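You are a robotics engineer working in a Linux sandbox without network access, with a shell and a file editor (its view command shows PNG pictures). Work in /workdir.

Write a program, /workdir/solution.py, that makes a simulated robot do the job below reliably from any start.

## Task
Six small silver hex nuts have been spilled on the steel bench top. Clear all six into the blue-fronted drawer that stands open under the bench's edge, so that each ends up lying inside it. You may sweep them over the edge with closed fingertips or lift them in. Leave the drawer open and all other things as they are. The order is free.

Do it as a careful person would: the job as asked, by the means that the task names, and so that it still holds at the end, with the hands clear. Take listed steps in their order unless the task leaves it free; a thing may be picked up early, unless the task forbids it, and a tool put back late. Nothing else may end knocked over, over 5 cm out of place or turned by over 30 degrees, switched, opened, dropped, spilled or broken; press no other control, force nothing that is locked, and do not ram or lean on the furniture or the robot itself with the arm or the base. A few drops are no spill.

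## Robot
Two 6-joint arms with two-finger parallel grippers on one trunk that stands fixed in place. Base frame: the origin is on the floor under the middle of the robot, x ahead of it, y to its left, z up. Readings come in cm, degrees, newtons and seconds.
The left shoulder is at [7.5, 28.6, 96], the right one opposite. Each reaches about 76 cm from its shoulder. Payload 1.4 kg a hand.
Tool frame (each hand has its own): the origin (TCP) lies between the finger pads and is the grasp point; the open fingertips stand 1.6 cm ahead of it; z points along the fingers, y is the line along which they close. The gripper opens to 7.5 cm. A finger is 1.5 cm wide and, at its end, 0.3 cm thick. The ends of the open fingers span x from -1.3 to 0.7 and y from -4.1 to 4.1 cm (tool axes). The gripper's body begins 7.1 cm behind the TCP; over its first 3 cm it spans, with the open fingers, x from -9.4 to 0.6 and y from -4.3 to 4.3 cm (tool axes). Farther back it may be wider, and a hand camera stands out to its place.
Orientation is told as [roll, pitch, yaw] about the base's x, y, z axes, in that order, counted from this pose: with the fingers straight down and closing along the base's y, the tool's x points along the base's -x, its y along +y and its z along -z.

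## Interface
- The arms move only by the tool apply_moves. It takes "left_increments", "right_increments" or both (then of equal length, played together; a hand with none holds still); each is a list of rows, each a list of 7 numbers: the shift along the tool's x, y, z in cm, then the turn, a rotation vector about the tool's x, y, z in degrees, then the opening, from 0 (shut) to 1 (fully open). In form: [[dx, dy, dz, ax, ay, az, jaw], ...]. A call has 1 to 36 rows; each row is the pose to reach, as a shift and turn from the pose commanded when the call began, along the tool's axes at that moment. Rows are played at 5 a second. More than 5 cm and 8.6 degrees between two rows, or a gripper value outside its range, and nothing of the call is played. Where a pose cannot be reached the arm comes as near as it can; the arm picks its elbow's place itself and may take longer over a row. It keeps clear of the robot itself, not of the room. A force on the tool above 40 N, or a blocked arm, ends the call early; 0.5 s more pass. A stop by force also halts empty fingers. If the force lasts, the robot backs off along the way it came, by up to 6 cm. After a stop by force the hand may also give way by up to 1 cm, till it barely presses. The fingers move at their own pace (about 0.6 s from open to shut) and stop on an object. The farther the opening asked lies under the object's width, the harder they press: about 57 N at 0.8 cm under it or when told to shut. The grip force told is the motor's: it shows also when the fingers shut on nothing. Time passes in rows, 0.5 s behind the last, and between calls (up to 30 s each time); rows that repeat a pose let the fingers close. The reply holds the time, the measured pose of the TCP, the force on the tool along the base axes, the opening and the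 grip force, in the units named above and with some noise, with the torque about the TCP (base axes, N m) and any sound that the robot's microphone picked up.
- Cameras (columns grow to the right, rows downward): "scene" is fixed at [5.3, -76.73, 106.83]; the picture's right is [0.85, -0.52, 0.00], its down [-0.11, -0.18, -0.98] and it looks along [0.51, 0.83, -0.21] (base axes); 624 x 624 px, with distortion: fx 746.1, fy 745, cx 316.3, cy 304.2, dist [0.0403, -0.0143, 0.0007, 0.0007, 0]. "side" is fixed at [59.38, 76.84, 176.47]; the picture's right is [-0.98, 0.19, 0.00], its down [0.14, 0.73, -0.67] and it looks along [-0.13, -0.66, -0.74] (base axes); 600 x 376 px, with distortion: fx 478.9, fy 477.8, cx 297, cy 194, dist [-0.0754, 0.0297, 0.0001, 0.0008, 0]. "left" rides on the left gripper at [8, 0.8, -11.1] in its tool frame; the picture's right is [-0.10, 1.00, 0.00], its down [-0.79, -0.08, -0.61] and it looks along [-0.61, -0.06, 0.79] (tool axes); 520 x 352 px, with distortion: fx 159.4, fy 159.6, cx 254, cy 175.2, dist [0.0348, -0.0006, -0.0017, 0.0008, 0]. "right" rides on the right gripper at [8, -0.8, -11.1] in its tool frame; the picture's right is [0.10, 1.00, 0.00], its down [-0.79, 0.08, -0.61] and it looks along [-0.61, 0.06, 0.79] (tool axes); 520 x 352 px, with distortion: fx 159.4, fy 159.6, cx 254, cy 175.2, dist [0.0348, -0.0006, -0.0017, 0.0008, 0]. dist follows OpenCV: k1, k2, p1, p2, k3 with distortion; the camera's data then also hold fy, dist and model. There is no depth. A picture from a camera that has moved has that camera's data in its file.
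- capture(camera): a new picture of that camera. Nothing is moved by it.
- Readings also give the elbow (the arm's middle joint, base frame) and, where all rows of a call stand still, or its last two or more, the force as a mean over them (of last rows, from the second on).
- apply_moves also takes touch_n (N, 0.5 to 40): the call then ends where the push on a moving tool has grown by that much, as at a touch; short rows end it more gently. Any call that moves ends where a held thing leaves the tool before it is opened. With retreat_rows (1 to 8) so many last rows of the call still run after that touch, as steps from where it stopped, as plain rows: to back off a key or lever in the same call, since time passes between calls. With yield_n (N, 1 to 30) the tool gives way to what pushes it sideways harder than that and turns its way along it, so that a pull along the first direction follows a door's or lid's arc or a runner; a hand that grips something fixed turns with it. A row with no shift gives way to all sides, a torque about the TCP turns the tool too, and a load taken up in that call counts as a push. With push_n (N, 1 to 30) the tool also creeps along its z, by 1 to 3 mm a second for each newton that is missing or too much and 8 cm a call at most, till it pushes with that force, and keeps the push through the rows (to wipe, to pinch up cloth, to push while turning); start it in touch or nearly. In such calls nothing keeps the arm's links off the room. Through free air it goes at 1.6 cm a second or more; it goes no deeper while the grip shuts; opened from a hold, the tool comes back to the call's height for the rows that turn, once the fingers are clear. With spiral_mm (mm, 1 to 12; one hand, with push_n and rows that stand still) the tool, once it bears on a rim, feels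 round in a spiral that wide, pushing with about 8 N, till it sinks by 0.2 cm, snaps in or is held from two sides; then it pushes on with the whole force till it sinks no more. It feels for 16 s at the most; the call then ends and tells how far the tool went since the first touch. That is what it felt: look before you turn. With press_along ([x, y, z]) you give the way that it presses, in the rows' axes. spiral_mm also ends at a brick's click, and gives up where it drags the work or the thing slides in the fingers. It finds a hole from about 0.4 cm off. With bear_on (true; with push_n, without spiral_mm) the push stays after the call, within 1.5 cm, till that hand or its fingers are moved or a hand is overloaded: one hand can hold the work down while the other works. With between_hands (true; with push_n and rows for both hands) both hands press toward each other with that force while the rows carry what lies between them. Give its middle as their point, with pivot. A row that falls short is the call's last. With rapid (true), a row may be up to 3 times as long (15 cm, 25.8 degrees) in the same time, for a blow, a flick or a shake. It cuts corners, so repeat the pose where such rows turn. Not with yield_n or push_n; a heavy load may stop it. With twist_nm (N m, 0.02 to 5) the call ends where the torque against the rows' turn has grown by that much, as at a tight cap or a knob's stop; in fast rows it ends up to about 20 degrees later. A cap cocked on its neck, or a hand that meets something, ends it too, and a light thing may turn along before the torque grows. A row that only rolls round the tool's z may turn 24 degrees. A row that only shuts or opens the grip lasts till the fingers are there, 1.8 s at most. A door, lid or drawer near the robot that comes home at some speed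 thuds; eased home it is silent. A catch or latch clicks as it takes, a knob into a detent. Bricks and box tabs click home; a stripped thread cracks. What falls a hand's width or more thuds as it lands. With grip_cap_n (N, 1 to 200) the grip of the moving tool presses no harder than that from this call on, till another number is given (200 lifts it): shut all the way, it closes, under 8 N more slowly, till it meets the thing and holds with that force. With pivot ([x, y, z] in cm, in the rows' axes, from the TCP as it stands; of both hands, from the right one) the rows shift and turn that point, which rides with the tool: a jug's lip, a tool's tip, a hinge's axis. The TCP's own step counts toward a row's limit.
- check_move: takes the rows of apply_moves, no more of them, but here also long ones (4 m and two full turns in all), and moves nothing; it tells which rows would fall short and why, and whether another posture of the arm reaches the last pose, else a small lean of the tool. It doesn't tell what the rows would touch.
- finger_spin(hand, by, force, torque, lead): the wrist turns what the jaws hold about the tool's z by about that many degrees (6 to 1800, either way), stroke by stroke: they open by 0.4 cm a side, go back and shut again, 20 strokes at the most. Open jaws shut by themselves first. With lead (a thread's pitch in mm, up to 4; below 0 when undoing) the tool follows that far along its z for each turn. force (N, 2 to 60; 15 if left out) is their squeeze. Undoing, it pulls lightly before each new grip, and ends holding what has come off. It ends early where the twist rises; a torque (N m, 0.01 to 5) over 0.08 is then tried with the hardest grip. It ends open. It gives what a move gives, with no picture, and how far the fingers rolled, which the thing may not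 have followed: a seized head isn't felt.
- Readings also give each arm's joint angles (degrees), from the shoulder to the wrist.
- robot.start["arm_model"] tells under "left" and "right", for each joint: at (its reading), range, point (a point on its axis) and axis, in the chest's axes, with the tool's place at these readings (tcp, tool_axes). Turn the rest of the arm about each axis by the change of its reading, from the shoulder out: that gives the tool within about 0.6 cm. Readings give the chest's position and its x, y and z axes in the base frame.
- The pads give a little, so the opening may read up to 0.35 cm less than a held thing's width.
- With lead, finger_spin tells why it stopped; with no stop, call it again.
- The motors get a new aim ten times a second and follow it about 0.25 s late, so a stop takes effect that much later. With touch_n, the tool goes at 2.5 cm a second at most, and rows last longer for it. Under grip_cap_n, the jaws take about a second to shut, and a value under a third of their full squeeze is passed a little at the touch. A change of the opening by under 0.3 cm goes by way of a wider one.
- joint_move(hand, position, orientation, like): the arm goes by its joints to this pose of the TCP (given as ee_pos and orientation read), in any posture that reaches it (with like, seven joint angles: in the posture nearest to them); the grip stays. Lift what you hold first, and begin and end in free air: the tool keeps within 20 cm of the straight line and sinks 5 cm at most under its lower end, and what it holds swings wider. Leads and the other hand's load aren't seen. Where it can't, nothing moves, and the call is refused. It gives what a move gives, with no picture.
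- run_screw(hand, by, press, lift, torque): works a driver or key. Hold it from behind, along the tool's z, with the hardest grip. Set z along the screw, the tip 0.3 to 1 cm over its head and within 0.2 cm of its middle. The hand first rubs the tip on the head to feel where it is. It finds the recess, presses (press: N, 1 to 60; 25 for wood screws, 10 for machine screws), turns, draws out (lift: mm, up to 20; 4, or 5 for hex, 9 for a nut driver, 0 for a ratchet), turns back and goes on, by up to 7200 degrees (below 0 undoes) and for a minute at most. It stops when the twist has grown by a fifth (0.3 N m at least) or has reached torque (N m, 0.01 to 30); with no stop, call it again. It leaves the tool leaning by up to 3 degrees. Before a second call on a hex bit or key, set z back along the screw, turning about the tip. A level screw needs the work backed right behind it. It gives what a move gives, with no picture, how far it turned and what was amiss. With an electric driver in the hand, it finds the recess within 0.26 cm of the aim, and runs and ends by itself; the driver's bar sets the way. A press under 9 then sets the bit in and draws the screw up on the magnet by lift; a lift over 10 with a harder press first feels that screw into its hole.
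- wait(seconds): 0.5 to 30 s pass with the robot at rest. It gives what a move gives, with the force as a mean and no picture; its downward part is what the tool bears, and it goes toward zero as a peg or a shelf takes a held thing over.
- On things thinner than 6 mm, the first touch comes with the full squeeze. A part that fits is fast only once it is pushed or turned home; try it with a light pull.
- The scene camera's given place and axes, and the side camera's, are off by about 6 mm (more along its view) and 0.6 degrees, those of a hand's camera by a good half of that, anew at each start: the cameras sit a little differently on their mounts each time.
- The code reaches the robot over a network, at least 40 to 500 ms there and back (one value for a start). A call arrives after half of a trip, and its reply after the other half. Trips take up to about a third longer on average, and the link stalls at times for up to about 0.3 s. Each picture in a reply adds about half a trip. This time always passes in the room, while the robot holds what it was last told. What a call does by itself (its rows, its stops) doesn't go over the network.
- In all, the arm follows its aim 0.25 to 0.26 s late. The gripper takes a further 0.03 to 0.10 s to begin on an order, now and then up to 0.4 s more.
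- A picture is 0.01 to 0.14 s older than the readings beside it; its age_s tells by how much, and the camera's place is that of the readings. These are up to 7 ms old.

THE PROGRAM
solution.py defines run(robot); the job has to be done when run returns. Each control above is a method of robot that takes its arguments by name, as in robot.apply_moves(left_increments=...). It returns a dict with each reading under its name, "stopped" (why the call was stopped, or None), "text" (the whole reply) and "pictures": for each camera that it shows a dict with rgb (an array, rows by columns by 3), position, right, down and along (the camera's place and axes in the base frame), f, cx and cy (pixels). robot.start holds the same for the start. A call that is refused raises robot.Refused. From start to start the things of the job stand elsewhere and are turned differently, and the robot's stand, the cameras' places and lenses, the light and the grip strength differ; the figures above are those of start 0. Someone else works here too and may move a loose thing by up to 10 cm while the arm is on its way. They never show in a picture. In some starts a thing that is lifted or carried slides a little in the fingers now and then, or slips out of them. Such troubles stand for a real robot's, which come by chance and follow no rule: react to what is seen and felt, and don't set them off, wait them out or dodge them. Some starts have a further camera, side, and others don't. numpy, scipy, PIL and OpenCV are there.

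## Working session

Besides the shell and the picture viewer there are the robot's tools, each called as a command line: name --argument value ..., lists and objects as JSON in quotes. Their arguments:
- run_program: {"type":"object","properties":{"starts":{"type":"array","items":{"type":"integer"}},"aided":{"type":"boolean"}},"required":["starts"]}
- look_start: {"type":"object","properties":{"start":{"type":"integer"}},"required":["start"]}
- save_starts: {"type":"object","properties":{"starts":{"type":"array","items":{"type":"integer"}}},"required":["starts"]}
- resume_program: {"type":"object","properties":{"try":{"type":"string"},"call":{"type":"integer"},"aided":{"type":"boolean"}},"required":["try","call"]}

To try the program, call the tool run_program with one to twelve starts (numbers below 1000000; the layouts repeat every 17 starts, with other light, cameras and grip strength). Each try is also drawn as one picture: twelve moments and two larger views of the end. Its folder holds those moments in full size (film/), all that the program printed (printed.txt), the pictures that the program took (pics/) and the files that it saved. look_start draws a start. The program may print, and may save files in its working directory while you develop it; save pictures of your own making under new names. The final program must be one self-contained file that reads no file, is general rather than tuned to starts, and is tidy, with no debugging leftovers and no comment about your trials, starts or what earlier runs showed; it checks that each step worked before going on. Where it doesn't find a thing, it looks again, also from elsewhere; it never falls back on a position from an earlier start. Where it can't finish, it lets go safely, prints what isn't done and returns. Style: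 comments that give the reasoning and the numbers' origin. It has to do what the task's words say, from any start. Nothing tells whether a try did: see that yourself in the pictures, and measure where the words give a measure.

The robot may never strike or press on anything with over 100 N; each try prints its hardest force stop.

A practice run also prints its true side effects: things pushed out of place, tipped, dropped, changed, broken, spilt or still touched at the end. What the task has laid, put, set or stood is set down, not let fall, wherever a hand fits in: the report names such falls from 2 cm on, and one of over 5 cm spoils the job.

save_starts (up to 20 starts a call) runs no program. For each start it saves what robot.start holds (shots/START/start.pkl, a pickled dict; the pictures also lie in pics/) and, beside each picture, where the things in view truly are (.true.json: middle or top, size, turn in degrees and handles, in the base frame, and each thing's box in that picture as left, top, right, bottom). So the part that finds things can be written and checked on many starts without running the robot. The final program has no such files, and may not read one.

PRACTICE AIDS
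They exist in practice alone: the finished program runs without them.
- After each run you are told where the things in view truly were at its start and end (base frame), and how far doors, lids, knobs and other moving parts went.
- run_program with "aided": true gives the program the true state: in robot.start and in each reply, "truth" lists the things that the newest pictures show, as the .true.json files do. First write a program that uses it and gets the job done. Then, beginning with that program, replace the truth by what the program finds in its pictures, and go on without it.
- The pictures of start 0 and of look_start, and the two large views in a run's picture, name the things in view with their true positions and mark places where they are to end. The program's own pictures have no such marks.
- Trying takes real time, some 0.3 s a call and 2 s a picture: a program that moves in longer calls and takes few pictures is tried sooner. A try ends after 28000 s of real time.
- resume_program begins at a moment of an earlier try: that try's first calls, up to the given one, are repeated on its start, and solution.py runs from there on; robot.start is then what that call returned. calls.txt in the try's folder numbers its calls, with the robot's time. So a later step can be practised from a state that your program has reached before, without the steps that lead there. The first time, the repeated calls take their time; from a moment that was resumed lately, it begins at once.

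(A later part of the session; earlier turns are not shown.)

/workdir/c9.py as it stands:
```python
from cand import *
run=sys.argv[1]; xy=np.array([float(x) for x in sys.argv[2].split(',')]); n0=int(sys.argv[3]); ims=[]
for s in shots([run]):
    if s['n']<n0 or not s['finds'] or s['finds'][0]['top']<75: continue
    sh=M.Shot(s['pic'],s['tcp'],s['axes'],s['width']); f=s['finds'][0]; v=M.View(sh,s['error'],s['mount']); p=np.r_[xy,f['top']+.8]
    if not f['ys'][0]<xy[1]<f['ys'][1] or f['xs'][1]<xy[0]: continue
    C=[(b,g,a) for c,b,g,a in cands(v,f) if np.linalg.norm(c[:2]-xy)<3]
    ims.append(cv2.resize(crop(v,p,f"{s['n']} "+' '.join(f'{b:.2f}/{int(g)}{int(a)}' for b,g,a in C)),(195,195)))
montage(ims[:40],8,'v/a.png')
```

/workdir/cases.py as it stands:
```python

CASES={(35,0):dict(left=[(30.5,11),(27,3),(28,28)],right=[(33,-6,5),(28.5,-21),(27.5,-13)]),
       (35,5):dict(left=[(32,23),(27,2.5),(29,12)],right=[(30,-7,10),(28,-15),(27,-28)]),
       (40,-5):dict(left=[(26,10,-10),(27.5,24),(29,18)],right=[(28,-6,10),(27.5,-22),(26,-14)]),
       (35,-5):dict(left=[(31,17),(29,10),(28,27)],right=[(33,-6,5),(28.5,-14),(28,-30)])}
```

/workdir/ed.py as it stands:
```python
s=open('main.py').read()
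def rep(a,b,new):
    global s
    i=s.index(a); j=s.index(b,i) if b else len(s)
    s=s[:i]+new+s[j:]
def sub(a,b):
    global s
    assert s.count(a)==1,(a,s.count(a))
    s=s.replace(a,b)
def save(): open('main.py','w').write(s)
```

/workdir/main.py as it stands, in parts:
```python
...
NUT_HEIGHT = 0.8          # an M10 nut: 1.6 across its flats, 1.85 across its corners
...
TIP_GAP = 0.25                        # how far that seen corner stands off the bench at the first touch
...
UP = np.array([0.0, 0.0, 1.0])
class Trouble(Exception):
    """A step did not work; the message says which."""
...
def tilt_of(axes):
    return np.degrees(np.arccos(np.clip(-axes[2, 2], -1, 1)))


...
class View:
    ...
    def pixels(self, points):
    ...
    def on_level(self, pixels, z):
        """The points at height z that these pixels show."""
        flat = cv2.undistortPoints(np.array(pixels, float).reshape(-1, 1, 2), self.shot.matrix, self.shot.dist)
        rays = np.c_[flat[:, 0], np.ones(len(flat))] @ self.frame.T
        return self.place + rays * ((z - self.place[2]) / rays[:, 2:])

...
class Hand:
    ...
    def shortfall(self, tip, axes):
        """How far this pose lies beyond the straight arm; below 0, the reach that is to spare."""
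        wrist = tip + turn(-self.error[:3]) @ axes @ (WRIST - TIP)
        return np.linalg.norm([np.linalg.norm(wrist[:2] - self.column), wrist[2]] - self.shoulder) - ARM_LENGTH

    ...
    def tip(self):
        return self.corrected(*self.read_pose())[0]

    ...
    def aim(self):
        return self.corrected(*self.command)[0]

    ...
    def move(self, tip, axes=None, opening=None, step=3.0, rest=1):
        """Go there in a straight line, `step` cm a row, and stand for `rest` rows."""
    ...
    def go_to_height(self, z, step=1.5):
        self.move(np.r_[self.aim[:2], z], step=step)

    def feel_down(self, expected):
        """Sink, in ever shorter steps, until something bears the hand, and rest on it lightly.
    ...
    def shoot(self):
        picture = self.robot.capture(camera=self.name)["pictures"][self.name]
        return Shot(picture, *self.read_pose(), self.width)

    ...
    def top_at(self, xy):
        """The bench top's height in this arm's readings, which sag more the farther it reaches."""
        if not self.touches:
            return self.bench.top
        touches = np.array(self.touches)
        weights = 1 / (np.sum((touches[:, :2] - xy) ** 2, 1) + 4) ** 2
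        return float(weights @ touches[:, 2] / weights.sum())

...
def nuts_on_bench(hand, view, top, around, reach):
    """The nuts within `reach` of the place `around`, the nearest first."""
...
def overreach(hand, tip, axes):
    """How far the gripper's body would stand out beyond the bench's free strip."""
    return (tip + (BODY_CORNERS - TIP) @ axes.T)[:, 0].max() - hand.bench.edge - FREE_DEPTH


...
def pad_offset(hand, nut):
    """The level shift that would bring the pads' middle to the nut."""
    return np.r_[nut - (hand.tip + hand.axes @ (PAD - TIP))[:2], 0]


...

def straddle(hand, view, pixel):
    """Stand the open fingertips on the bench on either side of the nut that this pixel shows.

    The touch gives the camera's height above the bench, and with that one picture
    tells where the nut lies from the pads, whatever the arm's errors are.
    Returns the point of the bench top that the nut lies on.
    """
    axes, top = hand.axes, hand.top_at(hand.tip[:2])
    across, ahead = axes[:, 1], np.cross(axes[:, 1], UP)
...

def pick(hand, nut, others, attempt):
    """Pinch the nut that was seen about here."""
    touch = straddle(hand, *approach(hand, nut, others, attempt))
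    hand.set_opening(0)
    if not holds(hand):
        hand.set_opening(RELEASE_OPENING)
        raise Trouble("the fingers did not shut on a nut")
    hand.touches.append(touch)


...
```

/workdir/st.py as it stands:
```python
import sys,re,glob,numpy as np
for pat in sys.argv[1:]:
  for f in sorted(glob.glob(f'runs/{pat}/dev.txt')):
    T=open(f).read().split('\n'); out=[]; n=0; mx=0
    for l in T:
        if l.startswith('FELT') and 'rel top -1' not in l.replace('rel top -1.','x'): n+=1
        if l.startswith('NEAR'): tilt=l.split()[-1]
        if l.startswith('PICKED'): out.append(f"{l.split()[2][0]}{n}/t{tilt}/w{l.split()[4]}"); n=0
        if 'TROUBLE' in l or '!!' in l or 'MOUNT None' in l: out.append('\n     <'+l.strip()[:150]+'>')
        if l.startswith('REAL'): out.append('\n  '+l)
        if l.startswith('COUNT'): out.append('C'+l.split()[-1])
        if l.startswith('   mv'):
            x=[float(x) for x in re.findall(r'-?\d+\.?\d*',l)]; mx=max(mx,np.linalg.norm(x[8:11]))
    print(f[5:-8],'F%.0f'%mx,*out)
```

run_program --starts '[32,20,22,24]' --aided true

```text
start 32: the program ran to its end; ended at 1027 s after 746 calls; force stops 0; side effects: none; picture: runs/024_start32/film.png
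truly, at the start (base frame, cm): nut middle [49.6, -4.2, 82.4], turned -179.0 degrees; nut middle [54.8, -7.5, 82.4], turned -112.0 degrees; nut middle [38.9, -4.7, 82.4], turned 126.0 degrees; nut middle [49.2, -12.2, 82.4], turned -20.0 degrees; nut middle [39.7, 10.4, 82.4], turned 31.0 degrees; nut middle [55.7, 14.3, 82.4], turned -151.0 degrees; left bench drawer middle [35.6, 0.0, 70.0], slid to 16.0 (shut 0.0, open 38.0); tape measure middle [33.0, -14.0, 69.7], turned -70.0 degrees; flat screwdriver middle [39.0, 12.0, 67.9], turned -93.0 degrees; locating pin middle [65.4, 2.5, 82.6], turned -176.0 degrees
truly, at the end (base frame, cm): nut middle [30.6, 6.4, 66.8], turned 137.0 degrees; nut middle [30.5, -6.9, 66.8], turned -32.0 degrees; nut middle [30.6, 3.1, 66.8], turned 95.0 degrees; nut middle [30.6, -3.5, 66.8], turned 27.0 degrees; nut middle [30.5, 9.7, 66.8], turned -25.0 degrees; nut middle [30.6, 12.1, 66.8], turned 153.0 degrees; tape measure middle [33.0, -14.0, 69.7], turned -70.0 degrees; flat screwdriver middle [39.0, 12.0, 67.9], turned -93.0 degrees
truly, parts that move: left bench drawer slides from 0 (shut) to 380 (open) mm: 160 at the start, 159.8 to 160.1 on the way, 159.8 at the end; cradle lock lever turns from 0 (shut) to 80 (open) degrees: 0 at the start, 0 to 0 on the way, 0 at the end
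left hand: a closer look showed no nut
left hand: a closer look showed no nut
left hand: a closer look showed no nut
right hand: a closer look showed no nut
right hand: no nut lies where one was seen
right hand: no nut lies where one was seen
right hand: a closer look showed no nut
right hand: no nut lies where one was seen
right hand: a closer look showed no nut
Done: 6 nuts were set down in the drawer, and 6 are seen in it.

start 20: the program ran to its end; ended at 1425 s after 945 calls; force stops 0; side effects: none; picture: runs/024_start20/film.png
truly, at the start (base frame, cm): nut middle [47.3, -3.9, 82.4], turned 153.0 degrees; nut middle [54.5, -0.2, 82.4], turned -36.0 degrees; nut middle [38.1, 9.6, 82.4], turned -137.0 degrees; nut middle [49.1, 9.6, 82.4], turned -148.0 degrees; nut middle [48.3, -0.2, 82.4], turned 109.0 degrees; nut middle [55.6, 27.2, 82.4], turned 159.0 degrees; left bench drawer middle [35.6, 5.0, 70.0], slid to 16.0 (shut 0.0, open 38.0); flat screwdriver middle [39.0, 17.0, 67.9], turned -93.0 degrees; tape measure middle [33.0, -9.0, 69.7], turned -70.0 degrees; locating pin middle [65.4, 7.5, 82.6], turned -176.0 degrees; locating pin middle [71.0, 15.4, 86.8], turned -90.0 degrees; locating pin middle [71.0, 19.1, 86.8], turned -90.0 degrees; locating pin middle [71.0, 11.6, 86.8], turned -90.0 degrees; pin block middle [71.0, 13.5, 83.7], turned -90.0 degrees
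truly, at the end (base frame, cm): nut middle [30.6, 8.1, 66.8], turned 116.0 degrees; nut middle [30.7, -2.5, 66.8], turned 17.0 degrees; nut middle [67.2, 27.7, 83.6], turned -109.0 degrees; nut middle [30.5, 16.8, 66.8], turned 150.0 degrees; nut middle [30.6, 11.2, 66.8], turned 61.0 degrees; nut middle [30.3, 13.6, 66.8], turned 76.0 degrees; flat screwdriver middle [39.0, 17.0, 67.9], turned -93.0 degrees; tape measure middle [33.0, -9.0, 69.7], turned -70.0 degrees; left bench drawer middle [35.6, 5.0, 70.0], slid to 15.99 (shut 0.0, open 38.0)
truly, parts that move: left bench drawer slides from 0 (shut) to 380 (open) mm: 160 at the start, 159.9 to 160.1 on the way, 159.9 at the end; cradle lock lever turns from 0 (shut) to 80 (open) degrees: 0 at the start, 0 to 0 on the way, 0 at the end; fixture cradle turns from 0 (shut) to 45 (open) degrees: -0 at the start, -0 to -0 on the way, -0 at the end
left hand: the fingers could not be set round the nut
left hand: a closer look showed no nut
left hand: the fingers could not be set round the nut
left hand: a closer look showed no nut
left hand: the fingers could not be set round the nut
left hand: a closer look showed no nut
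left hand: a closer look showed no nut
left hand: a closer look showed no nut
left hand: a closer look showed no nut
Not done: of 6 nuts, 5 were set down in the drawer and 5 are seen in it.

start 22: the program ran to its end; ended at 805 s after 642 calls; force stops 2, the hardest at 40 N; side effects: none; picture: runs/024_start22/film.png
truly, at the start (base frame, cm): nut middle [51.6, -24.0, 82.4], turned -95.0 degrees; nut middle [53.3, -10.3, 82.4], turned 75.0 degrees; nut middle [42.1, 2.2, 82.4], turned 27.0 degrees; nut middle [60.1, 7.3, 82.4], turned -117.0 degrees; nut middle [48.0, 6.8, 82.4], turned 1.0 degrees; nut middle [53.6, 13.3, 82.4], turned -159.0 degrees; flat screwdriver middle [44.0, 7.0, 67.9], turned -93.0 degrees; left bench drawer middle [40.6, -5.0, 70.0], slid to 16.0 (shut 0.0, open 38.0); tape measure middle [38.0, -19.0, 69.7], turned -70.0 degrees; locating pin middle [70.4, -2.5, 82.6], turned -176.0 degrees
truly, at the end (base frame, cm): nut middle [35.5, -11.9, 66.8], turned -32.0 degrees; nut middle [35.7, -8.8, 66.8], turned 147.0 degrees; nut middle [35.4, 4.5, 66.8], turned -27.0 degrees; nut middle [35.4, 7.3, 66.8], turned 178.0 degrees; nut middle [35.7, 1.0, 66.8], turned -56.0 degrees; nut middle [35.5, -2.0, 66.8], turned 154.0 degrees; tape measure middle [38.0, -19.0, 69.7], turned -70.0 degrees; left bench drawer middle [40.6, -5.0, 70.0], slid to 15.98 (shut 0.0, open 38.0); flat screwdriver middle [44.0, 7.0, 67.9], turned -93.0 degrees
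truly, parts that move: left bench drawer slides from 0 (shut) to 380 (open) mm: 160 at the start, 159.8 to 160 on the way, 159.8 at the end; cradle lock lever turns from 0 (shut) to 80 (open) degrees: 0 at the start, 0 to 0 on the way, 0 at the end
Done: 6 nuts were set down in the drawer, and 6 are seen in it.

start 24: the program ran to its end; ended at 1130 s after 833 calls; force stops 0; side effects: none; picture: runs/024_start24/film.png
truly, at the start (base frame, cm): nut middle [48.4, 0.1, 82.4], turned 171.0 degrees; nut middle [48.3, -13.4, 82.4], turned 17.0 degrees; nut middle [56.5, -3.8, 82.4], turned 174.0 degrees; nut middle [41.6, -11.0, 82.4], turned -74.0 degrees; nut middle [50.7, -9.3, 82.4], turned 39.0 degrees; nut middle [49.7, 7.7, 82.4], turned -120.0 degrees; tape measure middle [33.0, -19.0, 69.7], turned -70.0 degrees; left bench drawer middle [35.6, -5.0, 70.0], slid to 16.0 (shut 0.0, open 38.0); flat screwdriver middle [39.0, 7.0, 67.9], turned -93.0 degrees; locating pin middle [65.4, -2.5, 82.6], turned -176.0 degrees
truly, at the end (base frame, cm): nut middle [30.5, 1.1, 66.8], turned 123.0 degrees; nut middle [30.3, -12.6, 66.8], turned 88.0 degrees; nut middle [30.5, 7.9, 66.8], turned 115.0 degrees; nut middle [30.4, -9.0, 66.8], turned -33.0 degrees; nut middle [30.4, -6.1, 66.8], turned 86.0 degrees; nut middle [30.3, 4.5, 66.8], turned -144.0 degrees; tape measure middle [33.0, -19.0, 69.7], turned -70.0 degrees; left bench drawer middle [35.6, -5.0, 70.0], slid to 15.98 (shut 0.0, open 38.0); flat screwdriver middle [39.0, 7.0, 67.9], turned -93.0 degrees
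truly, parts that move: left bench drawer slides from 0 (shut) to 380 (open) mm: 160 at the start, 159.8 to 160 on the way, 159.8 at the end; cradle lock lever turns from 0 (shut) to 80 (open) degrees: 0 at the start, 0 to 0 on the way, 0 at the end
left hand: the fingers did not shut on a nut
left hand: a closer look showed no nut
left hand: a closer look showed no nut
left hand: a closer look showed no nut
left hand: a closer look showed no nut
Done: 6 nuts were set down in the drawer, and 6 are seen in it.
```

```bash
cd /workdir && python3 st.py '024*' | sed "s/hand out of reach, approached as far as the arm can//; s/the arm is stretched; //" | cut -c1-170; for s in 32 24; do grep -B14 "closer look" runs/024_start$s/dev.txt | grep -v "^   mv" | cut -c1-110; done
```

```text
024_start20 F17 l1/t16/w1.68 l3/t28/w1.74 l2/t24/w1.74 r3/t32/w1.51 
  REAL 186 l2/t16/w1.51 l2/t18/w1.68 l2/t46/w1.74 l3/t46/w1.74 
     <pick TROUBLE 521 the fingers could not be set round the nut> 
     <pick TROUBLE 543 a closer look showed no nut> 
     <pick TROUBLE 617 the fingers could not be set round the nut> 
     <pick TROUBLE 638 a closer look showed no nut> 
     <pick TROUBLE 711 the fingers could not be set round the nut> 
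     <pick TROUBLE 732 a closer look showed no nut> r20/t46/w1.65 
     <pick TROUBLE 842 a closer look showed no nut> 
     <pick TROUBLE 861 a closer look showed no nut> 
     <pick TROUBLE 880 a closer look showed no nut>
024_start22 F16 l1/t16/w1.59 l2/t16/w1.74 l2/t20/w1.7 r3/t16/w1.7 r2/t22/w1.52 
     <!! 234 None ['right : row 1 (row 1: short by 0.8 cm and 0.0 degrees)']> 
     <!! 235 stopped in row 4 (right hand): the force on the tool passed its limit at 40 N (the readings are from after the stop); the commanded pose is now> 
     <pick TROUBLE 235 stopped in row 4 (right hand): the force on the tool passed its limit at 40 N (the readings are from after the stop); the commanded p> 
     <!! 237 None ['right : row 3 (row 3: short by 1.0 cm and 0.0 degrees)']> 
     <!! 254 None ['right : row 1 (row 1: short by 0.3 cm and 0.0 degrees)']> 
     <!! 262 None ['right : row 1 (row 1: short by 0.5 cm and 0.0 degrees)']> 
     <!! 281 None ['right : row 2 (row 2: short by 1.2 cm and 0.0 degrees)']> 
     <!! 293 None ['right : row 2 (row 2: short by 1.0 cm and 0.0 degrees)']> 
     <pick TROUBLE 293 the fingers could not be set round the nut> 
     <!! 312 None ['right : row 1 (row 1: short by 0.5 cm and 0.0 degrees)']> 
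     <!! 313 stopped in row 3 (right hand): the force on the tool passed its limit at 40 N (the readings are from after the stop); the commanded pose is now> 
     <pick TROUBLE 313 stopped in row 3 (right hand): the force on the tool passed its limit at 40 N (the readings are from after the stop); the commanded p> 
     <!! 315 None ['right : row 4 (row 4: short by 1.1 cm and 0.0 degrees)']> 
  REAL 317 l9/t37/w1.74 l2/t46/w1.52 l1/t45/w1.74 l2/t46/w1.52 r2/t46/w1.52 r1/t44/w1.52
024_start24 F13 l2/t22/w1.74 l3/t18/w1.74 l2/t42/w1.74 r2/t16/w1.71 r2/t16/w1.53 r2/t16/w1.51 
  REAL 261 l4/t46/w1.73 
     <pick TROUBLE 371 the fingers did not shut on a nut> l4/t46/w1.59 
     <pick TROUBLE 444 a closer look showed no nut> 
     <pick TROUBLE 462 a closer look showed no nut> 
     <pick TROUBLE 480 a closer look showed no nut> 
     <pick TROUBLE 502 a closer look showed no nut> l6/t46/w1.75 r2/t44/w1.52 r3/t47/w1.52 r2/t44/w1.51
024_start32 F15 l1/t16/w1.55 l2/t15/w1.52 l2/t30/w1.7 r3/t16/w1.7 r2/t26/w1.7 
  REAL 223 l3/t24/w1.63 l1/t46/w1.52 l2/t46/w1.7 
     <pick TROUBLE 398 a closer look showed no nut> 
     <pick TROUBLE 416 a closer look showed no nut> 
     <pick TROUBLE 434 a closer look showed no nut> r5/t46/w1.55 
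     <pick TROUBLE 523 a closer look showed no nut> 
     <pick TROUBLE 530 no nut lies where one was seen> 
     <pick TROUBLE 537 no nut lies where one was seen> 
     <pick TROUBLE 555 a closer look showed no nut> 
     <pick TROUBLE 562 no nut lies where one was seen> 
     <pick TROUBLE 581 a closer look showed no nut> l5/t46/w1.66 r3/t46/w1.52
SURVEY 385 left [[66.2, 11.6], [67.3, -4.1]]
NEAR 387 left top 81.82 1 [67.34 10.8 ] off [ 4.32 -1.12] tilt 45
FELT 398 left [64.01 10.59 82.07] rel top -0.13 []
pick TROUBLE 398 a closer look showed no nut
--
SURVEY 403 left [[66.3, 11.3]]
NEAR 405 left top 81.83 1 [67.34 10.7 ] off [ 4.45 -0.93] tilt 45
FELT 416 left [63.84 10.36 82.05] rel top -0.16 []
pick TROUBLE 416 a closer look showed no nut
--
SURVEY 421 left [[66.3, 11.7]]
NEAR 423 left top 81.82 1 [67.34 10.7 ] off [ 4.44 -1.29] tilt 45
FELT 434 left [63.93 10.4  82.06] rel top -0.14 []
pick TROUBLE 434 a closer look showed no nut
--
NEAR 511 right top 81.52 1 [67.15 -6.8 ] off [4.52 0.98] tilt 45
FELT 523 right [63.72 -6.78 81.85] rel top -0.27 []
pick TROUBLE 523 a closer look showed no nut
--
SURVEY 542 right [[67.2, -7.3]]
NEAR 544 right top 81.52 1 [67.15 -6.8 ] off [4.63 0.89] tilt 45
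FELT 555 right [63.63 -6.58 81.88] rel top -0.24 []
pick TROUBLE 555 a closer look showed no nut
--
NEAR 569 right top 81.52 1 [67.15 -6.8 ] off [4.51 0.81] tilt 45
FELT 581 right [63.74 -6.73 81.86] rel top -0.26 []
pick TROUBLE 581 a closer look showed no nut
SURVEY 431 left [[67.2, 12.3]]
NEAR 433 left top 81.63 1 [67.11 12.3 ] off [4.67 0.04] tilt 46
FELT 444 left [63.45 12.82 81.86] rel top -0.19 []
pick TROUBLE 444 a closer look showed no nut
--
SURVEY 449 left [[67.2, 12.4]]
NEAR 451 left top 81.63 1 [67.11 12.1 ] off [ 4.66 -0.55] tilt 46
FELT 462 left [63.49 11.84 81.89] rel top -0.16 []
pick TROUBLE 462 a closer look showed no nut
--
SURVEY 467 left [[67.2, 12.3]]
NEAR 469 left top 81.63 1 [67.11 12.2 ] off [ 4.94 -0.09] tilt 46
FELT 480 left [63.38 12.59 81.87] rel top -0.18 []
pick TROUBLE 480 a closer look showed no nut
--
NEAR 489 left top 81.62 1 [67.11 11.9 ] off [ 4.83 -1.29] tilt 46
NEAR 491 left top 81.64 1 [67.11 11.9 ] off [ 4.97 -0.4 ] tilt 45
FELT 502 left [63.4  12.34 81.85] rel top -0.20 []
pick TROUBLE 502 a closer look showed no nut
```

```bash
cd /workdir && grep -B7 -A3 "!! 235\|!! 313" runs/024_start22/dev.txt | cut -c1-170; grep -B6 -A3 "!! 1118" runs/019_start2/dev.txt | cut -c1-170; cat runs/024_start22/printed.txt | head
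```

```text
   mv 231 r 284.7 aim [64.07  3.31 79.94] lag [0.29 0.14 2.4 ] F [2.3, 0.9, 6.1] w 4.18
   mv 232 r 285.6 aim [64.07  3.31 80.78] lag [0.3  0.1  1.58] F [-6.2, -3.8, 1.9] w 4.18
FELT 232 right [64.37  3.41 82.36] rel top 0.24 []
NEAR 232 right top 82.11 1 [67.5   5.19] off [3.31 0.01] tilt 46
   mv 233 r 287.0 aim [64.07  3.31 85.11] lag [ 0.11 -0.02  0.84] F [-2.6, -0.7, 0.8] w 4.18
   !! 234 None ['right hand out of reach, approached as far as the arm can: row 1 (row 1: the arm is stretched; short by 0.8 cm and 0.0 degrees)']
   mv 234 r 287.8 aim [64.24  3.36 86.02] lag [0. 0. 0.] F [-3.0, -3.4, 0.8] w 4.18
   !! 235 stopped in row 4 (right hand): the force on the tool passed its limit at 40 N (the readings are from after the stop); the commanded pose is now the measured one
pick TROUBLE 235 stopped in row 4 (right hand): the force on the tool passed its limit at 40 N (the readings are from after the stop); the commanded pose is now the measu
EXPT stopped in row 4 (right hand): the force on the tool passed its limit at 40 N (the readings are from after the stop); the commanded pose is now the measured one
   mv 236 r 290.7 aim [63.84  3.14 82.44] lag [ 0.03 -0.01  0.17] F [-2.6, -1.7, 0.2] w 3.48
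--
   mv 309 r 370.7 aim [63.56  3.26 81.14] lag [-0.03 -0.12  1.17] F [2.4, 0.7, 5.6] w 4.18
   mv 310 r 371.7 aim [63.56  3.26 81.98] lag [-0.03 -0.12  0.36] F [-5.4, -3.2, 2.5] w 4.18
FELT 310 right [63.53  3.15 82.34] rel top 0.21 []
NEAR 310 right top 82.09 1 [67.92  5.3 ] off [ 4.56 -0.28] tilt 45
   mv 311 r 373.1 aim [63.56  3.26 85.09] lag [ 0.08 -0.02 -0.13] F [-4.9, -3.1, 0.4] w 4.18
   !! 312 None ['right hand out of reach, approached as far as the arm can: row 1 (row 1: the arm is stretched; short by 0.5 cm and 0.0 degrees)']
   mv 312 r 373.8 aim [63.96  3.41 85.22] lag [0. 0. 0.] F [-3.7, -2.6, 1.2] w 4.18
   !! 313 stopped in row 3 (right hand): the force on the tool passed its limit at 40 N (the readings are from after the stop); the commanded pose is now the measured one
pick TROUBLE 313 stopped in row 3 (right hand): the force on the tool passed its limit at 40 N (the readings are from after the stop); the commanded pose is now the measu
EXPT stopped in row 3 (right hand): the force on the tool passed its limit at 40 N (the readings are from after the stop); the commanded pose is now the measured one
   mv 314 r 376.8 aim [63.39  3.04 82.41] lag [ 0.03 -0.03  0.01] F [-1.5, -1.0, -0.1] w 3.48
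   mv 1114 r 1337.1 aim [67.52 -4.11 83.38] lag [-0.24  0.27 -0.69] F [7.1, 3.6, 7.2] w 4.2
   mv 1115 r 1338.1 aim [67.52 -4.11 84.02] lag [-0.25  0.26 -1.28] F [2.3, 1.3, 3.6] w 4.2
FELT 1115 right [67.27 -3.84 82.73] rel top 0.77 []
NEAR 1115 right top 82.48 1 [70.05 -3.01] off [ 2.57 -0.32] tilt 45
   mv 1116 r 1339.1 aim [67.52 -4.11 85.48] lag [-0.57  0.1  -2.21] F [-10.3, -4.3, 0.3] w 4.2
   mv 1117 r 1340.3 aim [68.16 -4.17 86.98] lag [-1.09  0.13 -2.97] F [-12.9, -5.7, -0.3] w 4.2
   !! 1118 stopped in row 4 (right hand): the force on the tool passed its limit at 40 N (the readings are from after the stop); the commanded pose is now the measured on
pick TROUBLE 1118 stopped in row 4 (right hand): the force on the tool passed its limit at 40 N (the readings are from after the stop); the commanded pose is now the meas
   mv 1119 r 1343.0 aim [67.24 -3.84 86.96] lag [-0.28 -0.07 -0.21] F [-9.6, -3.6, -0.3] w 4.2
   mv 1120 r 1345.6 aim [ 43.75 -13.    93.96] lag [ 0.41  0.08 -0.28] F [5.4, 2.8, 3.3] w 7.52
Done: 6 nuts were set down in the drawer, and 6 are seen in it.
```

```bash
cd /workdir && python3 - <<'E'
from ed import *
rep('def straddle(','def pick(','''def within_reach(hand, tip, axes):
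    """This place, drawn back so that the arm stays 1 cm short of straight and can still feel its way."""
    excess = hand.shortfall(tip, axes) + 1
    if excess > 2.5:                  # more than the pads' width and a far nut's error make up for
        raise Trouble("a nut lies beyond this arm's reach")
    return tip - max(0, excess) * np.cross(axes[:, 1], UP)


def straddle(hand, view, pixel):
    """Stand the open fingertips on the bench on either side of the nut that this pixel shows.

    The touch gives the camera's height above the bench, and with that one picture
    tells where the nut lies from the pads, whatever the arm's errors are.
    Returns the point of the bench top that the nut lies on.
    """
    axes, top = hand.axes, hand.top_at(hand.tip[:2])
    across, ahead = axes[:, 1], np.cross(axes[:, 1], UP)
    nut = view.on_level(pixel, top + NUT_HEIGHT)[0, :2]
    # On its way down the soft arm drifts about 0.3 cm ahead of its aim.
    goal = np.r_[hand.aim[:2], top] + pad_offset(hand, nut) - 0.3 * ahead
    # Until that touch the distance is unsure, so the first one is made short of the fixtures.
    goal -= max(0, overreach(hand, goal, axes), hand.shortfall(goal, axes) + 1) * ahead
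    # The 1.5 cm wide pads spit out a nut that is 0.7 cm off; friction allows little better than 0.3.
    for tolerance in (0.3, 0.35, 0.4, 0.5, 0.6):
        hand.move(np.r_[goal[:2], top + 1.8], step=0.8)
        # Past 32 degrees of tilt the camera is too low to judge distance once the tips are down.
        shot = hand.shoot() if tilt_of(axes) > 32 else None
        hand.feel_down(top)
        top = hand.tip[2] - TIP_GAP
        nut = view.on_level(pixel, top + NUT_HEIGHT)[0, :2]
        closer = hand.view(shot)
        seen = nuts_on_bench(hand, closer, top, nut, 2.5)
        if seen:
            nut = seen[0]
            view, pixel = closer, closer.pixels(np.r_[nut, top + NUT_HEIGHT])
        offset = pad_offset(hand, nut)
        # A finger may hide a nut that is beside it; then the last sighting stands.  Farther off, it
        # was a mark on a fixture: from lower down, whatever is above the bench seems to lie elsewhere.
        if not seen and np.linalg.norm(offset) > 2.5:
            raise Trouble("a closer look showed no nut")
        if abs(offset @ across) < 0.6 and abs(offset @ ahead) < tolerance:
            return np.r_[nut, top]
        # Coming in the same way again makes friction leave the hand equally far from its aim.
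        goal = within_reach(hand, goal + offset, axes)
        hand.go_to_height(top + 3)
        hand.move(np.r_[goal[:2], top + 4.5] - 2 * ahead, step=1)
    raise Trouble("the fingers could not be set round the nut")


''')
save()
E
sed -i 's/(32,23),/(30,23),/' cases.py; python3 -c "import main"; cat main.py exp2.py cases.py dev.py > solution.py
```

```text
(no output)
```

run_program --starts '[32,20,22]' --aided true

```text
start 32: the program ran to its end; ended at 2029 s after 1550 calls; force stops 0; side effects: none; picture: runs/025_start32/film.png
truly, at the start (base frame, cm): nut middle [49.6, -4.2, 82.4], turned -179.0 degrees; nut middle [54.8, -7.5, 82.4], turned -112.0 degrees; nut middle [38.9, -4.7, 82.4], turned 126.0 degrees; nut middle [49.2, -12.2, 82.4], turned -20.0 degrees; nut middle [39.7, 10.4, 82.4], turned 31.0 degrees; nut middle [55.7, 14.3, 82.4], turned -151.0 degrees; left bench drawer middle [35.6, 0.0, 70.0], slid to 16.0 (shut 0.0, open 38.0); tape measure middle [33.0, -14.0, 69.7], turned -70.0 degrees; flat screwdriver middle [39.0, 12.0, 67.9], turned -93.0 degrees; locating pin middle [65.4, 2.5, 82.6], turned -176.0 degrees
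truly, at the end (base frame, cm): nut middle [30.4, 6.5, 66.8], turned 136.0 degrees; nut middle [30.4, -7.3, 66.8], turned -33.0 degrees; nut middle [30.6, 3.2, 66.8], turned 93.0 degrees; nut middle [68.1, -6.1, 82.4], turned -37.0 degrees; nut middle [30.6, 9.4, 66.8], turned -28.0 degrees; nut middle [30.6, 12.6, 66.8], turned 151.0 degrees; tape measure middle [33.0, -14.0, 69.7], turned -70.0 degrees; flat screwdriver middle [39.0, 12.0, 67.9], turned -93.0 degrees
truly, parts that move: left bench drawer slides from 0 (shut) to 380 (open) mm: 160 at the start, 159.9 to 160.1 on the way, 159.9 at the end; cradle lock lever turns from 0 (shut) to 80 (open) degrees: 0 at the start, 0 to 0 on the way, 0 at the end; fixture cradle turns from 0 (shut) to 45 (open) degrees: -0 at the start, -0 to -0 on the way, -0 at the end
right hand: a closer look showed no nut
right hand: a closer look showed no nut
right hand: a closer look showed no nut
right hand: a closer look showed no nut
right hand: no nut lies where one was seen
right hand: the fingers could not be set round the nut
right hand: the fingers could not be set round the nut
right hand: no nut lies where one was seen
right hand: the fingers could not be set round the nut
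right hand: a closer look showed no nut
right hand: the fingers could not be set round the nut
right hand: a closer look showed no nut
left hand: no nut lies where one was seen
right hand: the fingers could not be set round the nut
right hand: a closer look showed no nut
right hand: the fingers could not be set round the nut
right hand: no nut lies where one was seen
right hand: the fingers could not be set round the nut
right hand: the fingers could not be set round the nut
right hand: the fingers could not be set round the nut
right hand: the fingers could not be set round the nut
right hand: the fingers could not be set round the nut
Not done: of 6 nuts, 5 were set down in the drawer and 5 are seen in it.

start 20: the program ran to its end; ended at 1211 s after 788 calls; force stops 0; side effects: none; picture: runs/025_start20/film.png
truly, at the start (base frame, cm): nut middle [47.3, -3.9, 82.4], turned 153.0 degrees; nut middle [54.5, -0.2, 82.4], turned -36.0 degrees; nut middle [38.1, 9.6, 82.4], turned -137.0 degrees; nut middle [49.1, 9.6, 82.4], turned -148.0 degrees; nut middle [48.3, -0.2, 82.4], turned 109.0 degrees; nut middle [55.6, 27.2, 82.4], turned 159.0 degrees; left bench drawer middle [35.6, 5.0, 70.0], slid to 16.0 (shut 0.0, open 38.0); flat screwdriver middle [39.0, 17.0, 67.9], turned -93.0 degrees; tape measure middle [33.0, -9.0, 69.7], turned -70.0 degrees; locating pin middle [65.4, 7.5, 82.6], turned -176.0 degrees; locating pin middle [71.0, 15.4, 86.8], turned -90.0 degrees; locating pin middle [71.0, 19.1, 86.8], turned -90.0 degrees; locating pin middle [71.0, 11.6, 86.8], turned -90.0 degrees; pin block middle [71.0, 13.5, 83.7], turned -90.0 degrees
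truly, at the end (base frame, cm): nut middle [30.6, 8.0, 66.8], turned 116.0 degrees; nut middle [30.6, -2.7, 66.8], turned 15.0 degrees; nut middle [30.6, 4.6, 66.8], turned 153.0 degrees; nut middle [30.4, 17.0, 66.8], turned 149.0 degrees; nut middle [30.4, 11.6, 66.8], turned 60.0 degrees; nut middle [30.3, 13.4, 66.8], turned 91.0 degrees; flat screwdriver middle [39.0, 17.0, 67.9], turned -93.0 degrees; tape measure middle [33.0, -9.0, 69.7], turned -70.0 degrees; left bench drawer middle [35.6, 5.0, 70.0], slid to 15.99 (shut 0.0, open 38.0)
truly, parts that move: left bench drawer slides from 0 (shut) to 380 (open) mm: 160 at the start, 159.9 to 160.1 on the way, 159.9 at the end
left hand: the fingers could not be set round the nut
left hand: the fingers could not be set round the nut
left hand: the fingers could not be set round the nut
Done: 6 nuts were set down in the drawer, and 6 are seen in it.

start 22: the program ran to its end; ended at 1125 s after 955 calls; force stops 0; side effects: none; picture: runs/025_start22/film.png
truly, at the start (base frame, cm): nut middle [51.6, -24.0, 82.4], turned -95.0 degrees; nut middle [53.3, -10.3, 82.4], turned 75.0 degrees; nut middle [42.1, 2.2, 82.4], turned 27.0 degrees; nut middle [60.1, 7.3, 82.4], turned -117.0 degrees; nut middle [48.0, 6.8, 82.4], turned 1.0 degrees; nut middle [53.6, 13.3, 82.4], turned -159.0 degrees; flat screwdriver middle [44.0, 7.0, 67.9], turned -93.0 degrees; left bench drawer middle [40.6, -5.0, 70.0], slid to 16.0 (shut 0.0, open 38.0); tape measure middle [38.0, -19.0, 69.7], turned -70.0 degrees; locating pin middle [70.4, -2.5, 82.6], turned -176.0 degrees
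truly, at the end (base frame, cm): nut middle [35.4, -8.6, 66.8], turned -34.0 degrees; nut middle [35.4, -11.8, 66.8], turned 147.0 degrees; nut middle [35.5, 4.1, 66.8], turned -26.0 degrees; nut middle [35.5, 7.5, 66.8], turned 177.0 degrees; nut middle [69.1, 18.6, 82.4], turned 30.0 degrees; nut middle [70.8, 12.1, 82.4], turned -129.0 degrees; tape measure middle [38.0, -19.0, 69.7], turned -70.0 degrees; socket middle [49.0, -17.0, 67.8], turned -90.0 degrees; flat screwdriver middle [44.0, 7.0, 67.9], turned -93.0 degrees; left bench drawer middle [40.6, -5.0, 70.0], slid to 15.98 (shut 0.0, open 38.0)
truly, parts that move: left bench drawer slides from 0 (shut) to 380 (open) mm: 160 at the start, 159.8 to 160 on the way, 159.8 at the end; cradle lock lever turns from 0 (shut) to 80 (open) degrees: 0 at the start, 0 to 0 on the way, 0 at the end
left hand: a closer look showed no nut
left hand: a closer look showed no nut
left hand: a closer look showed no nut
right hand: a closer look showed no nut
right hand: a closer look showed no nut
right hand: a closer look showed no nut
right hand: a closer look showed no nut
right hand: no nut lies where one was seen
left hand: a closer look showed no nut
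left hand: a closer look showed no nut
left hand: a closer look showed no nut
left hand: a closer look showed no nut
left hand: a closer look showed no nut
left hand: a closer look showed no nut
left hand: the fingers did not shut on a nut
left hand: the fingers did not shut on a nut
left hand: no nut lies where one was seen
Not done: of 6 nuts, 4 were set down in the drawer and 4 are seen in it.
```

```bash
cd /workdir && awk '/^REAL/{f=1} f' runs/025_start22/dev.txt | grep -v "^   mv\|GAP\|MOUNT\|DONE\|!!\|rel top -1[45]" | cut -c1-110 | sed -n 1,125p; python3 c9.py 025_start22 69.1,18.6 300
```

```text
REAL 269
BENCH left [39.75 27.96 -5.27 82.04] [-0.21  0.49 -0.7 ]
SURVEY 283 left [[61.1, 6.9]]
NEAR 285 left top 82.04 1 [60.85  6.4 ] off [ 2.51 -0.83] tilt 38
FELT 292 left [60.27  6.65 82.56] rel top 0.51 []
NEAR 292 left top 82.31 1 [60.37  6.62] off [-0.31  0.01] tilt 38
FELT 302 left [60.14  6.62 82.49] rel top 0.45 []
NEAR 302 left top 82.24 1 [60.43  6.53] off [-0.12  0.03] tilt 38
PICKED 303 left w 1.74 tip [60.22  6.37 82.49] []
SURVEY 326 left []
BENCH right [39.83 27.95 -5.1  82.19] [ 0.2  -0.38 -0.1 ]
SURVEY 342 right [[69.1, -11.2], [68.7, -27.2], [67.1, 3.9]]
NEAR 344 right top 82.19 1 [ 68.53 -27.  ] off [1.88 0.32] tilt 45
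FELT 357 right [ 68.48 -26.99  82.1 ] rel top -0.09 []
NEAR 357 right top 81.85 1 [ 69.   -26.55] off [0.24 0.41] tilt 46
PICKED 358 right w 1.52 tip [ 68.52 -27.04  82.11] []
SURVEY 384 right [[69.7, -11.2], [67.6, 4.4]]
NEAR 386 right top 81.85 1 [ 69.73 -10.6 ] off [4.81 0.39] tilt 45
FELT 398 right [ 67.78 -11.36  82.19] rel top -0.00 []
NEAR 398 right top 81.94 1 [ 69.79 -10.35] off [1.91 0.41] tilt 47
FELT 412 right [ 69.25 -10.52  82.24] rel top 0.05 []
NEAR 412 right top 81.99 1 [ 69.52 -10.31] off [0.01 0.12] tilt 46
PICKED 413 right w 1.55 tip [ 69.28 -10.51  82.24] []
SURVEY 440 right [[67.4, 4.2]]
BENCH left [39.68 27.93 -5.27 82.08] [-0.19  0.59 -0.72]
SURVEY 458 left [[69.3, 13.3], [66.4, 4.8]]
NEAR 460 left top 82.24 2 [67.58  3.4 ] off [ 6.09 -0.98] tilt 45
NEAR 462 left top 82.24 2 [67.48  3.5 ] off [ 5.66 -0.22] tilt 45
FELT 471 left [66.51  3.99 82.68] rel top 0.60 []
NEAR 471 left top 82.43 1 [67.13  3.47] off [ 0.48 -0.24] tilt 47
FELT 482 left [66.78  3.69 82.65] rel top 0.57 []
NEAR 482 left top 82.40 1 [67.25  3.51] off [0.2  0.01] tilt 47
PICKED 483 left w 1.55 tip [66.81  3.55 82.7 ] []
SURVEY 508 left [[69.6, 13.0]]
NEAR 510 left top 82.34 1 [71.18 12.4 ] off [ 6.69 -0.76] tilt 45
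NEAR 512 left top 82.35 2 [70.98 12.3 ] off [ 6.08 -0.29] tilt 45
FELT 521 left [67.16 13.5  82.56] rel top 0.48 []
pick TROUBLE 521 a closer look showed no nut
SURVEY 528 left [[69.7, 13.0]]
NEAR 530 left top 82.34 1 [71.08 12.4 ] off [ 6.7  -0.49] tilt 45
NEAR 532 left top 82.35 3 [70.88 12.3 ] off [ 6.07 -0.3 ] tilt 45
FELT 540 left [66.89 13.49 82.56] rel top 0.48 []
pick TROUBLE 540 a closer look showed no nut
SURVEY 547 left [[69.3, 13.2]]
NEAR 549 left top 82.33 1 [71.08 12.4 ] off [ 6.49 -0.77] tilt 45
NEAR 551 left top 82.35 2 [70.88 12.3 ] off [ 5.99 -0.28] tilt 45
FELT 560 left [66.99 13.43 82.58] rel top 0.50 []
pick TROUBLE 560 a closer look showed no nut
SURVEY 567 left [[69.4, 13.2]]
BENCH right [39.77 27.93 -5.1  82.19] [ 0.2  -0.16 -0.06]
SURVEY 585 right [[80.2, -16.6]]
NEAR 587 right top 81.94 1 [ 75.57 -26.1 ] off [ 7.35 -8.52] tilt 45
NEAR 589 right top 81.85 2 [ 76.67 -25.8 ] off [9.5  0.07] tilt 44
FELT 601 right [ 68.12 -26.43  82.1 ] rel top -0.09 []
pick TROUBLE 601 a closer look showed no nut
SURVEY 608 right [[76.2, -29.7]]
NEAR 610 right top 81.85 2 [ 77.27 -25.3 ] off [10.12  4.41] tilt 45
NEAR 612 right top 81.86 1 [ 75.87 -25.8 ] off [ 8.62 -0.27] tilt 45
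FELT 625 right [ 68.45 -26.16  82.1 ] rel top -0.08 []
pick TROUBLE 625 a closer look showed no nut
SURVEY 632 right [[77.1, -28.9]]
NEAR 634 right top 81.85 1 [ 75.67 -25.6 ] off [8.09 3.39] tilt 45
NEAR 636 right top 81.85 1 [ 75.77 -25.9 ] off [ 8.26 -0.33] tilt 45
FELT 649 right [ 68.49 -26.37  82.08] rel top -0.10 []
pick TROUBLE 649 a closer look showed no nut
SURVEY 656 right [[80.2, -16.6], [77.3, -29.0]]
NEAR 658 right top 81.94 1 [ 75.77 -27.1 ] off [ 7.62 -9.26] tilt 45
NEAR 660 right top 81.85 1 [ 77.97 -25.6 ] off [10.9   1.22] tilt 44
NEAR 662 right top 81.86 1 [ 76.67 -25.6 ] off [9.59 0.28] tilt 44
FELT 675 right [ 68.2 -26.   82.1] rel top -0.09 []
pick TROUBLE 675 a closer look showed no nut
SURVEY 682 right [[80.2, -16.7]]
pick TROUBLE 684 no nut lies where one was seen
SURVEY 691 right []
BENCH left [39.73 27.98 -5.31 82.07] [-0.25  0.63 -0.77]
SURVEY 709 left [[69.7, 13.6], [68.5, 19.6]]
NEAR 711 left top 82.31 1 [71.33 12.  ] off [ 5.3  -8.19] tilt 45
NEAR 713 left top 82.35 2 [70.93 11.9 ] off [ 6.18 -1.13] tilt 45
FELT 721 left [67.06 12.5  82.6 ] rel top 0.53 []
pick TROUBLE 721 a closer look showed no nut
SURVEY 728 left [[69.6, 13.6], [68.5, 19.6]]
NEAR 730 left top 82.33 1 [71.03 12.1 ] off [ 6.46 -2.01] tilt 45
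NEAR 732 left top 82.35 2 [71.03 12.3 ] off [6.24 0.09] tilt 45
FELT 741 left [66.9  13.61 82.54] rel top 0.46 []
pick TROUBLE 741 a closer look showed no nut
SURVEY 748 left [[68.5, 19.6], [71.2, 12.4]]
NEAR 750 left top 82.31 1 [71.33 12.  ] off [ 5.7  -8.08] tilt 45
NEAR 752 left top 82.35 2 [70.83 11.9 ] off [ 5.92 -0.6 ] tilt 45
FELT 762 left [67.38 12.95 82.6 ] rel top 0.53 []
pick TROUBLE 762 a closer look showed no nut
SURVEY 769 left [[69.6, 13.7], [68.5, 19.6]]
NEAR 771 left top 82.33 2 [71.03 12.1 ] off [ 6.17 -2.37] tilt 46
NEAR 773 left top 82.35 2 [70.93 12.3 ] off [ 5.84 -0.1 ] tilt 46
FELT 782 left [67.05 13.37 82.58] rel top 0.50 []
pick TROUBLE 782 a closer look showed no nut
SURVEY 789 left [[69.6, 13.6], [68.5, 19.6]]
NEAR 791 left top 82.31 1 [71.23 12.  ] off [ 5.42 -8.33] tilt 45
NEAR 793 left top 82.35 2 [70.83 11.9 ] off [ 6.05 -1.01] tilt 45
FELT 801 left [66.97 12.7  82.59] rel top 0.51 []
pick TROUBLE 801 a closer look showed no nut
SURVEY 808 left [[69.5, 13.6], [68.5, 19.6]]
NEAR 810 left top 82.33 1 [71.03 12.1 ] off [ 6.02 -1.99] tilt 45
NEAR 812 left top 82.35 2 [71.03 12.2 ] off [ 6.09 -0.19] tilt 45
FELT 821 left [67.16 13.33 82.58] rel top 0.51 []
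pick TROUBLE 821 a closer look showed no nut
SURVEY 828 left [[69.6, 13.6], [68.5, 19.6]]
BENCH right [39.82 27.97 -5.04 82.14] [ 0.2  -0.27 -0.08]
SURVEY 846 right []
BENCH left [39.36 27.74 -5.43 82.08] [-0.31  1.25 -0.72]
SURVEY 864 left [[69.2, 12.3]]
NEAR 866 left top 82.34 2 [69.16 13.  ] off [4.64 0.16] tilt 44
FELT 874 left [66.98 13.05 82.66] rel top 0.58 []
FELT 884 left [68.68 13.05 82.67] rel top 0.59 []
pick TROUBLE 886 the fingers did not shut on a nut
SURVEY 893 left [[69.1, 12.4]]
NEAR 895 left top 82.34 2 [69.26 13.  ] off [ 4.38 -0.02] tilt 44
FELT 903 left [66.98 12.88 82.62] rel top 0.54 []
FELT 915 left [68.93 12.92 82.66] rel top 0.58 []
pick TROUBLE 917 the fingers did not shut on a nut
SURVEY 924 left [[69.7, 11.8]]
pick TROUBLE 926 no nut lies where one was seen
SURVEY 933 left [[69.6, 11.9]]
BENCH right [39.82 27.98 -5.1  82.24] [ 0.2  -0.25 -0.08]
SURVEY 951 right [[72.1, 12.3]]
```

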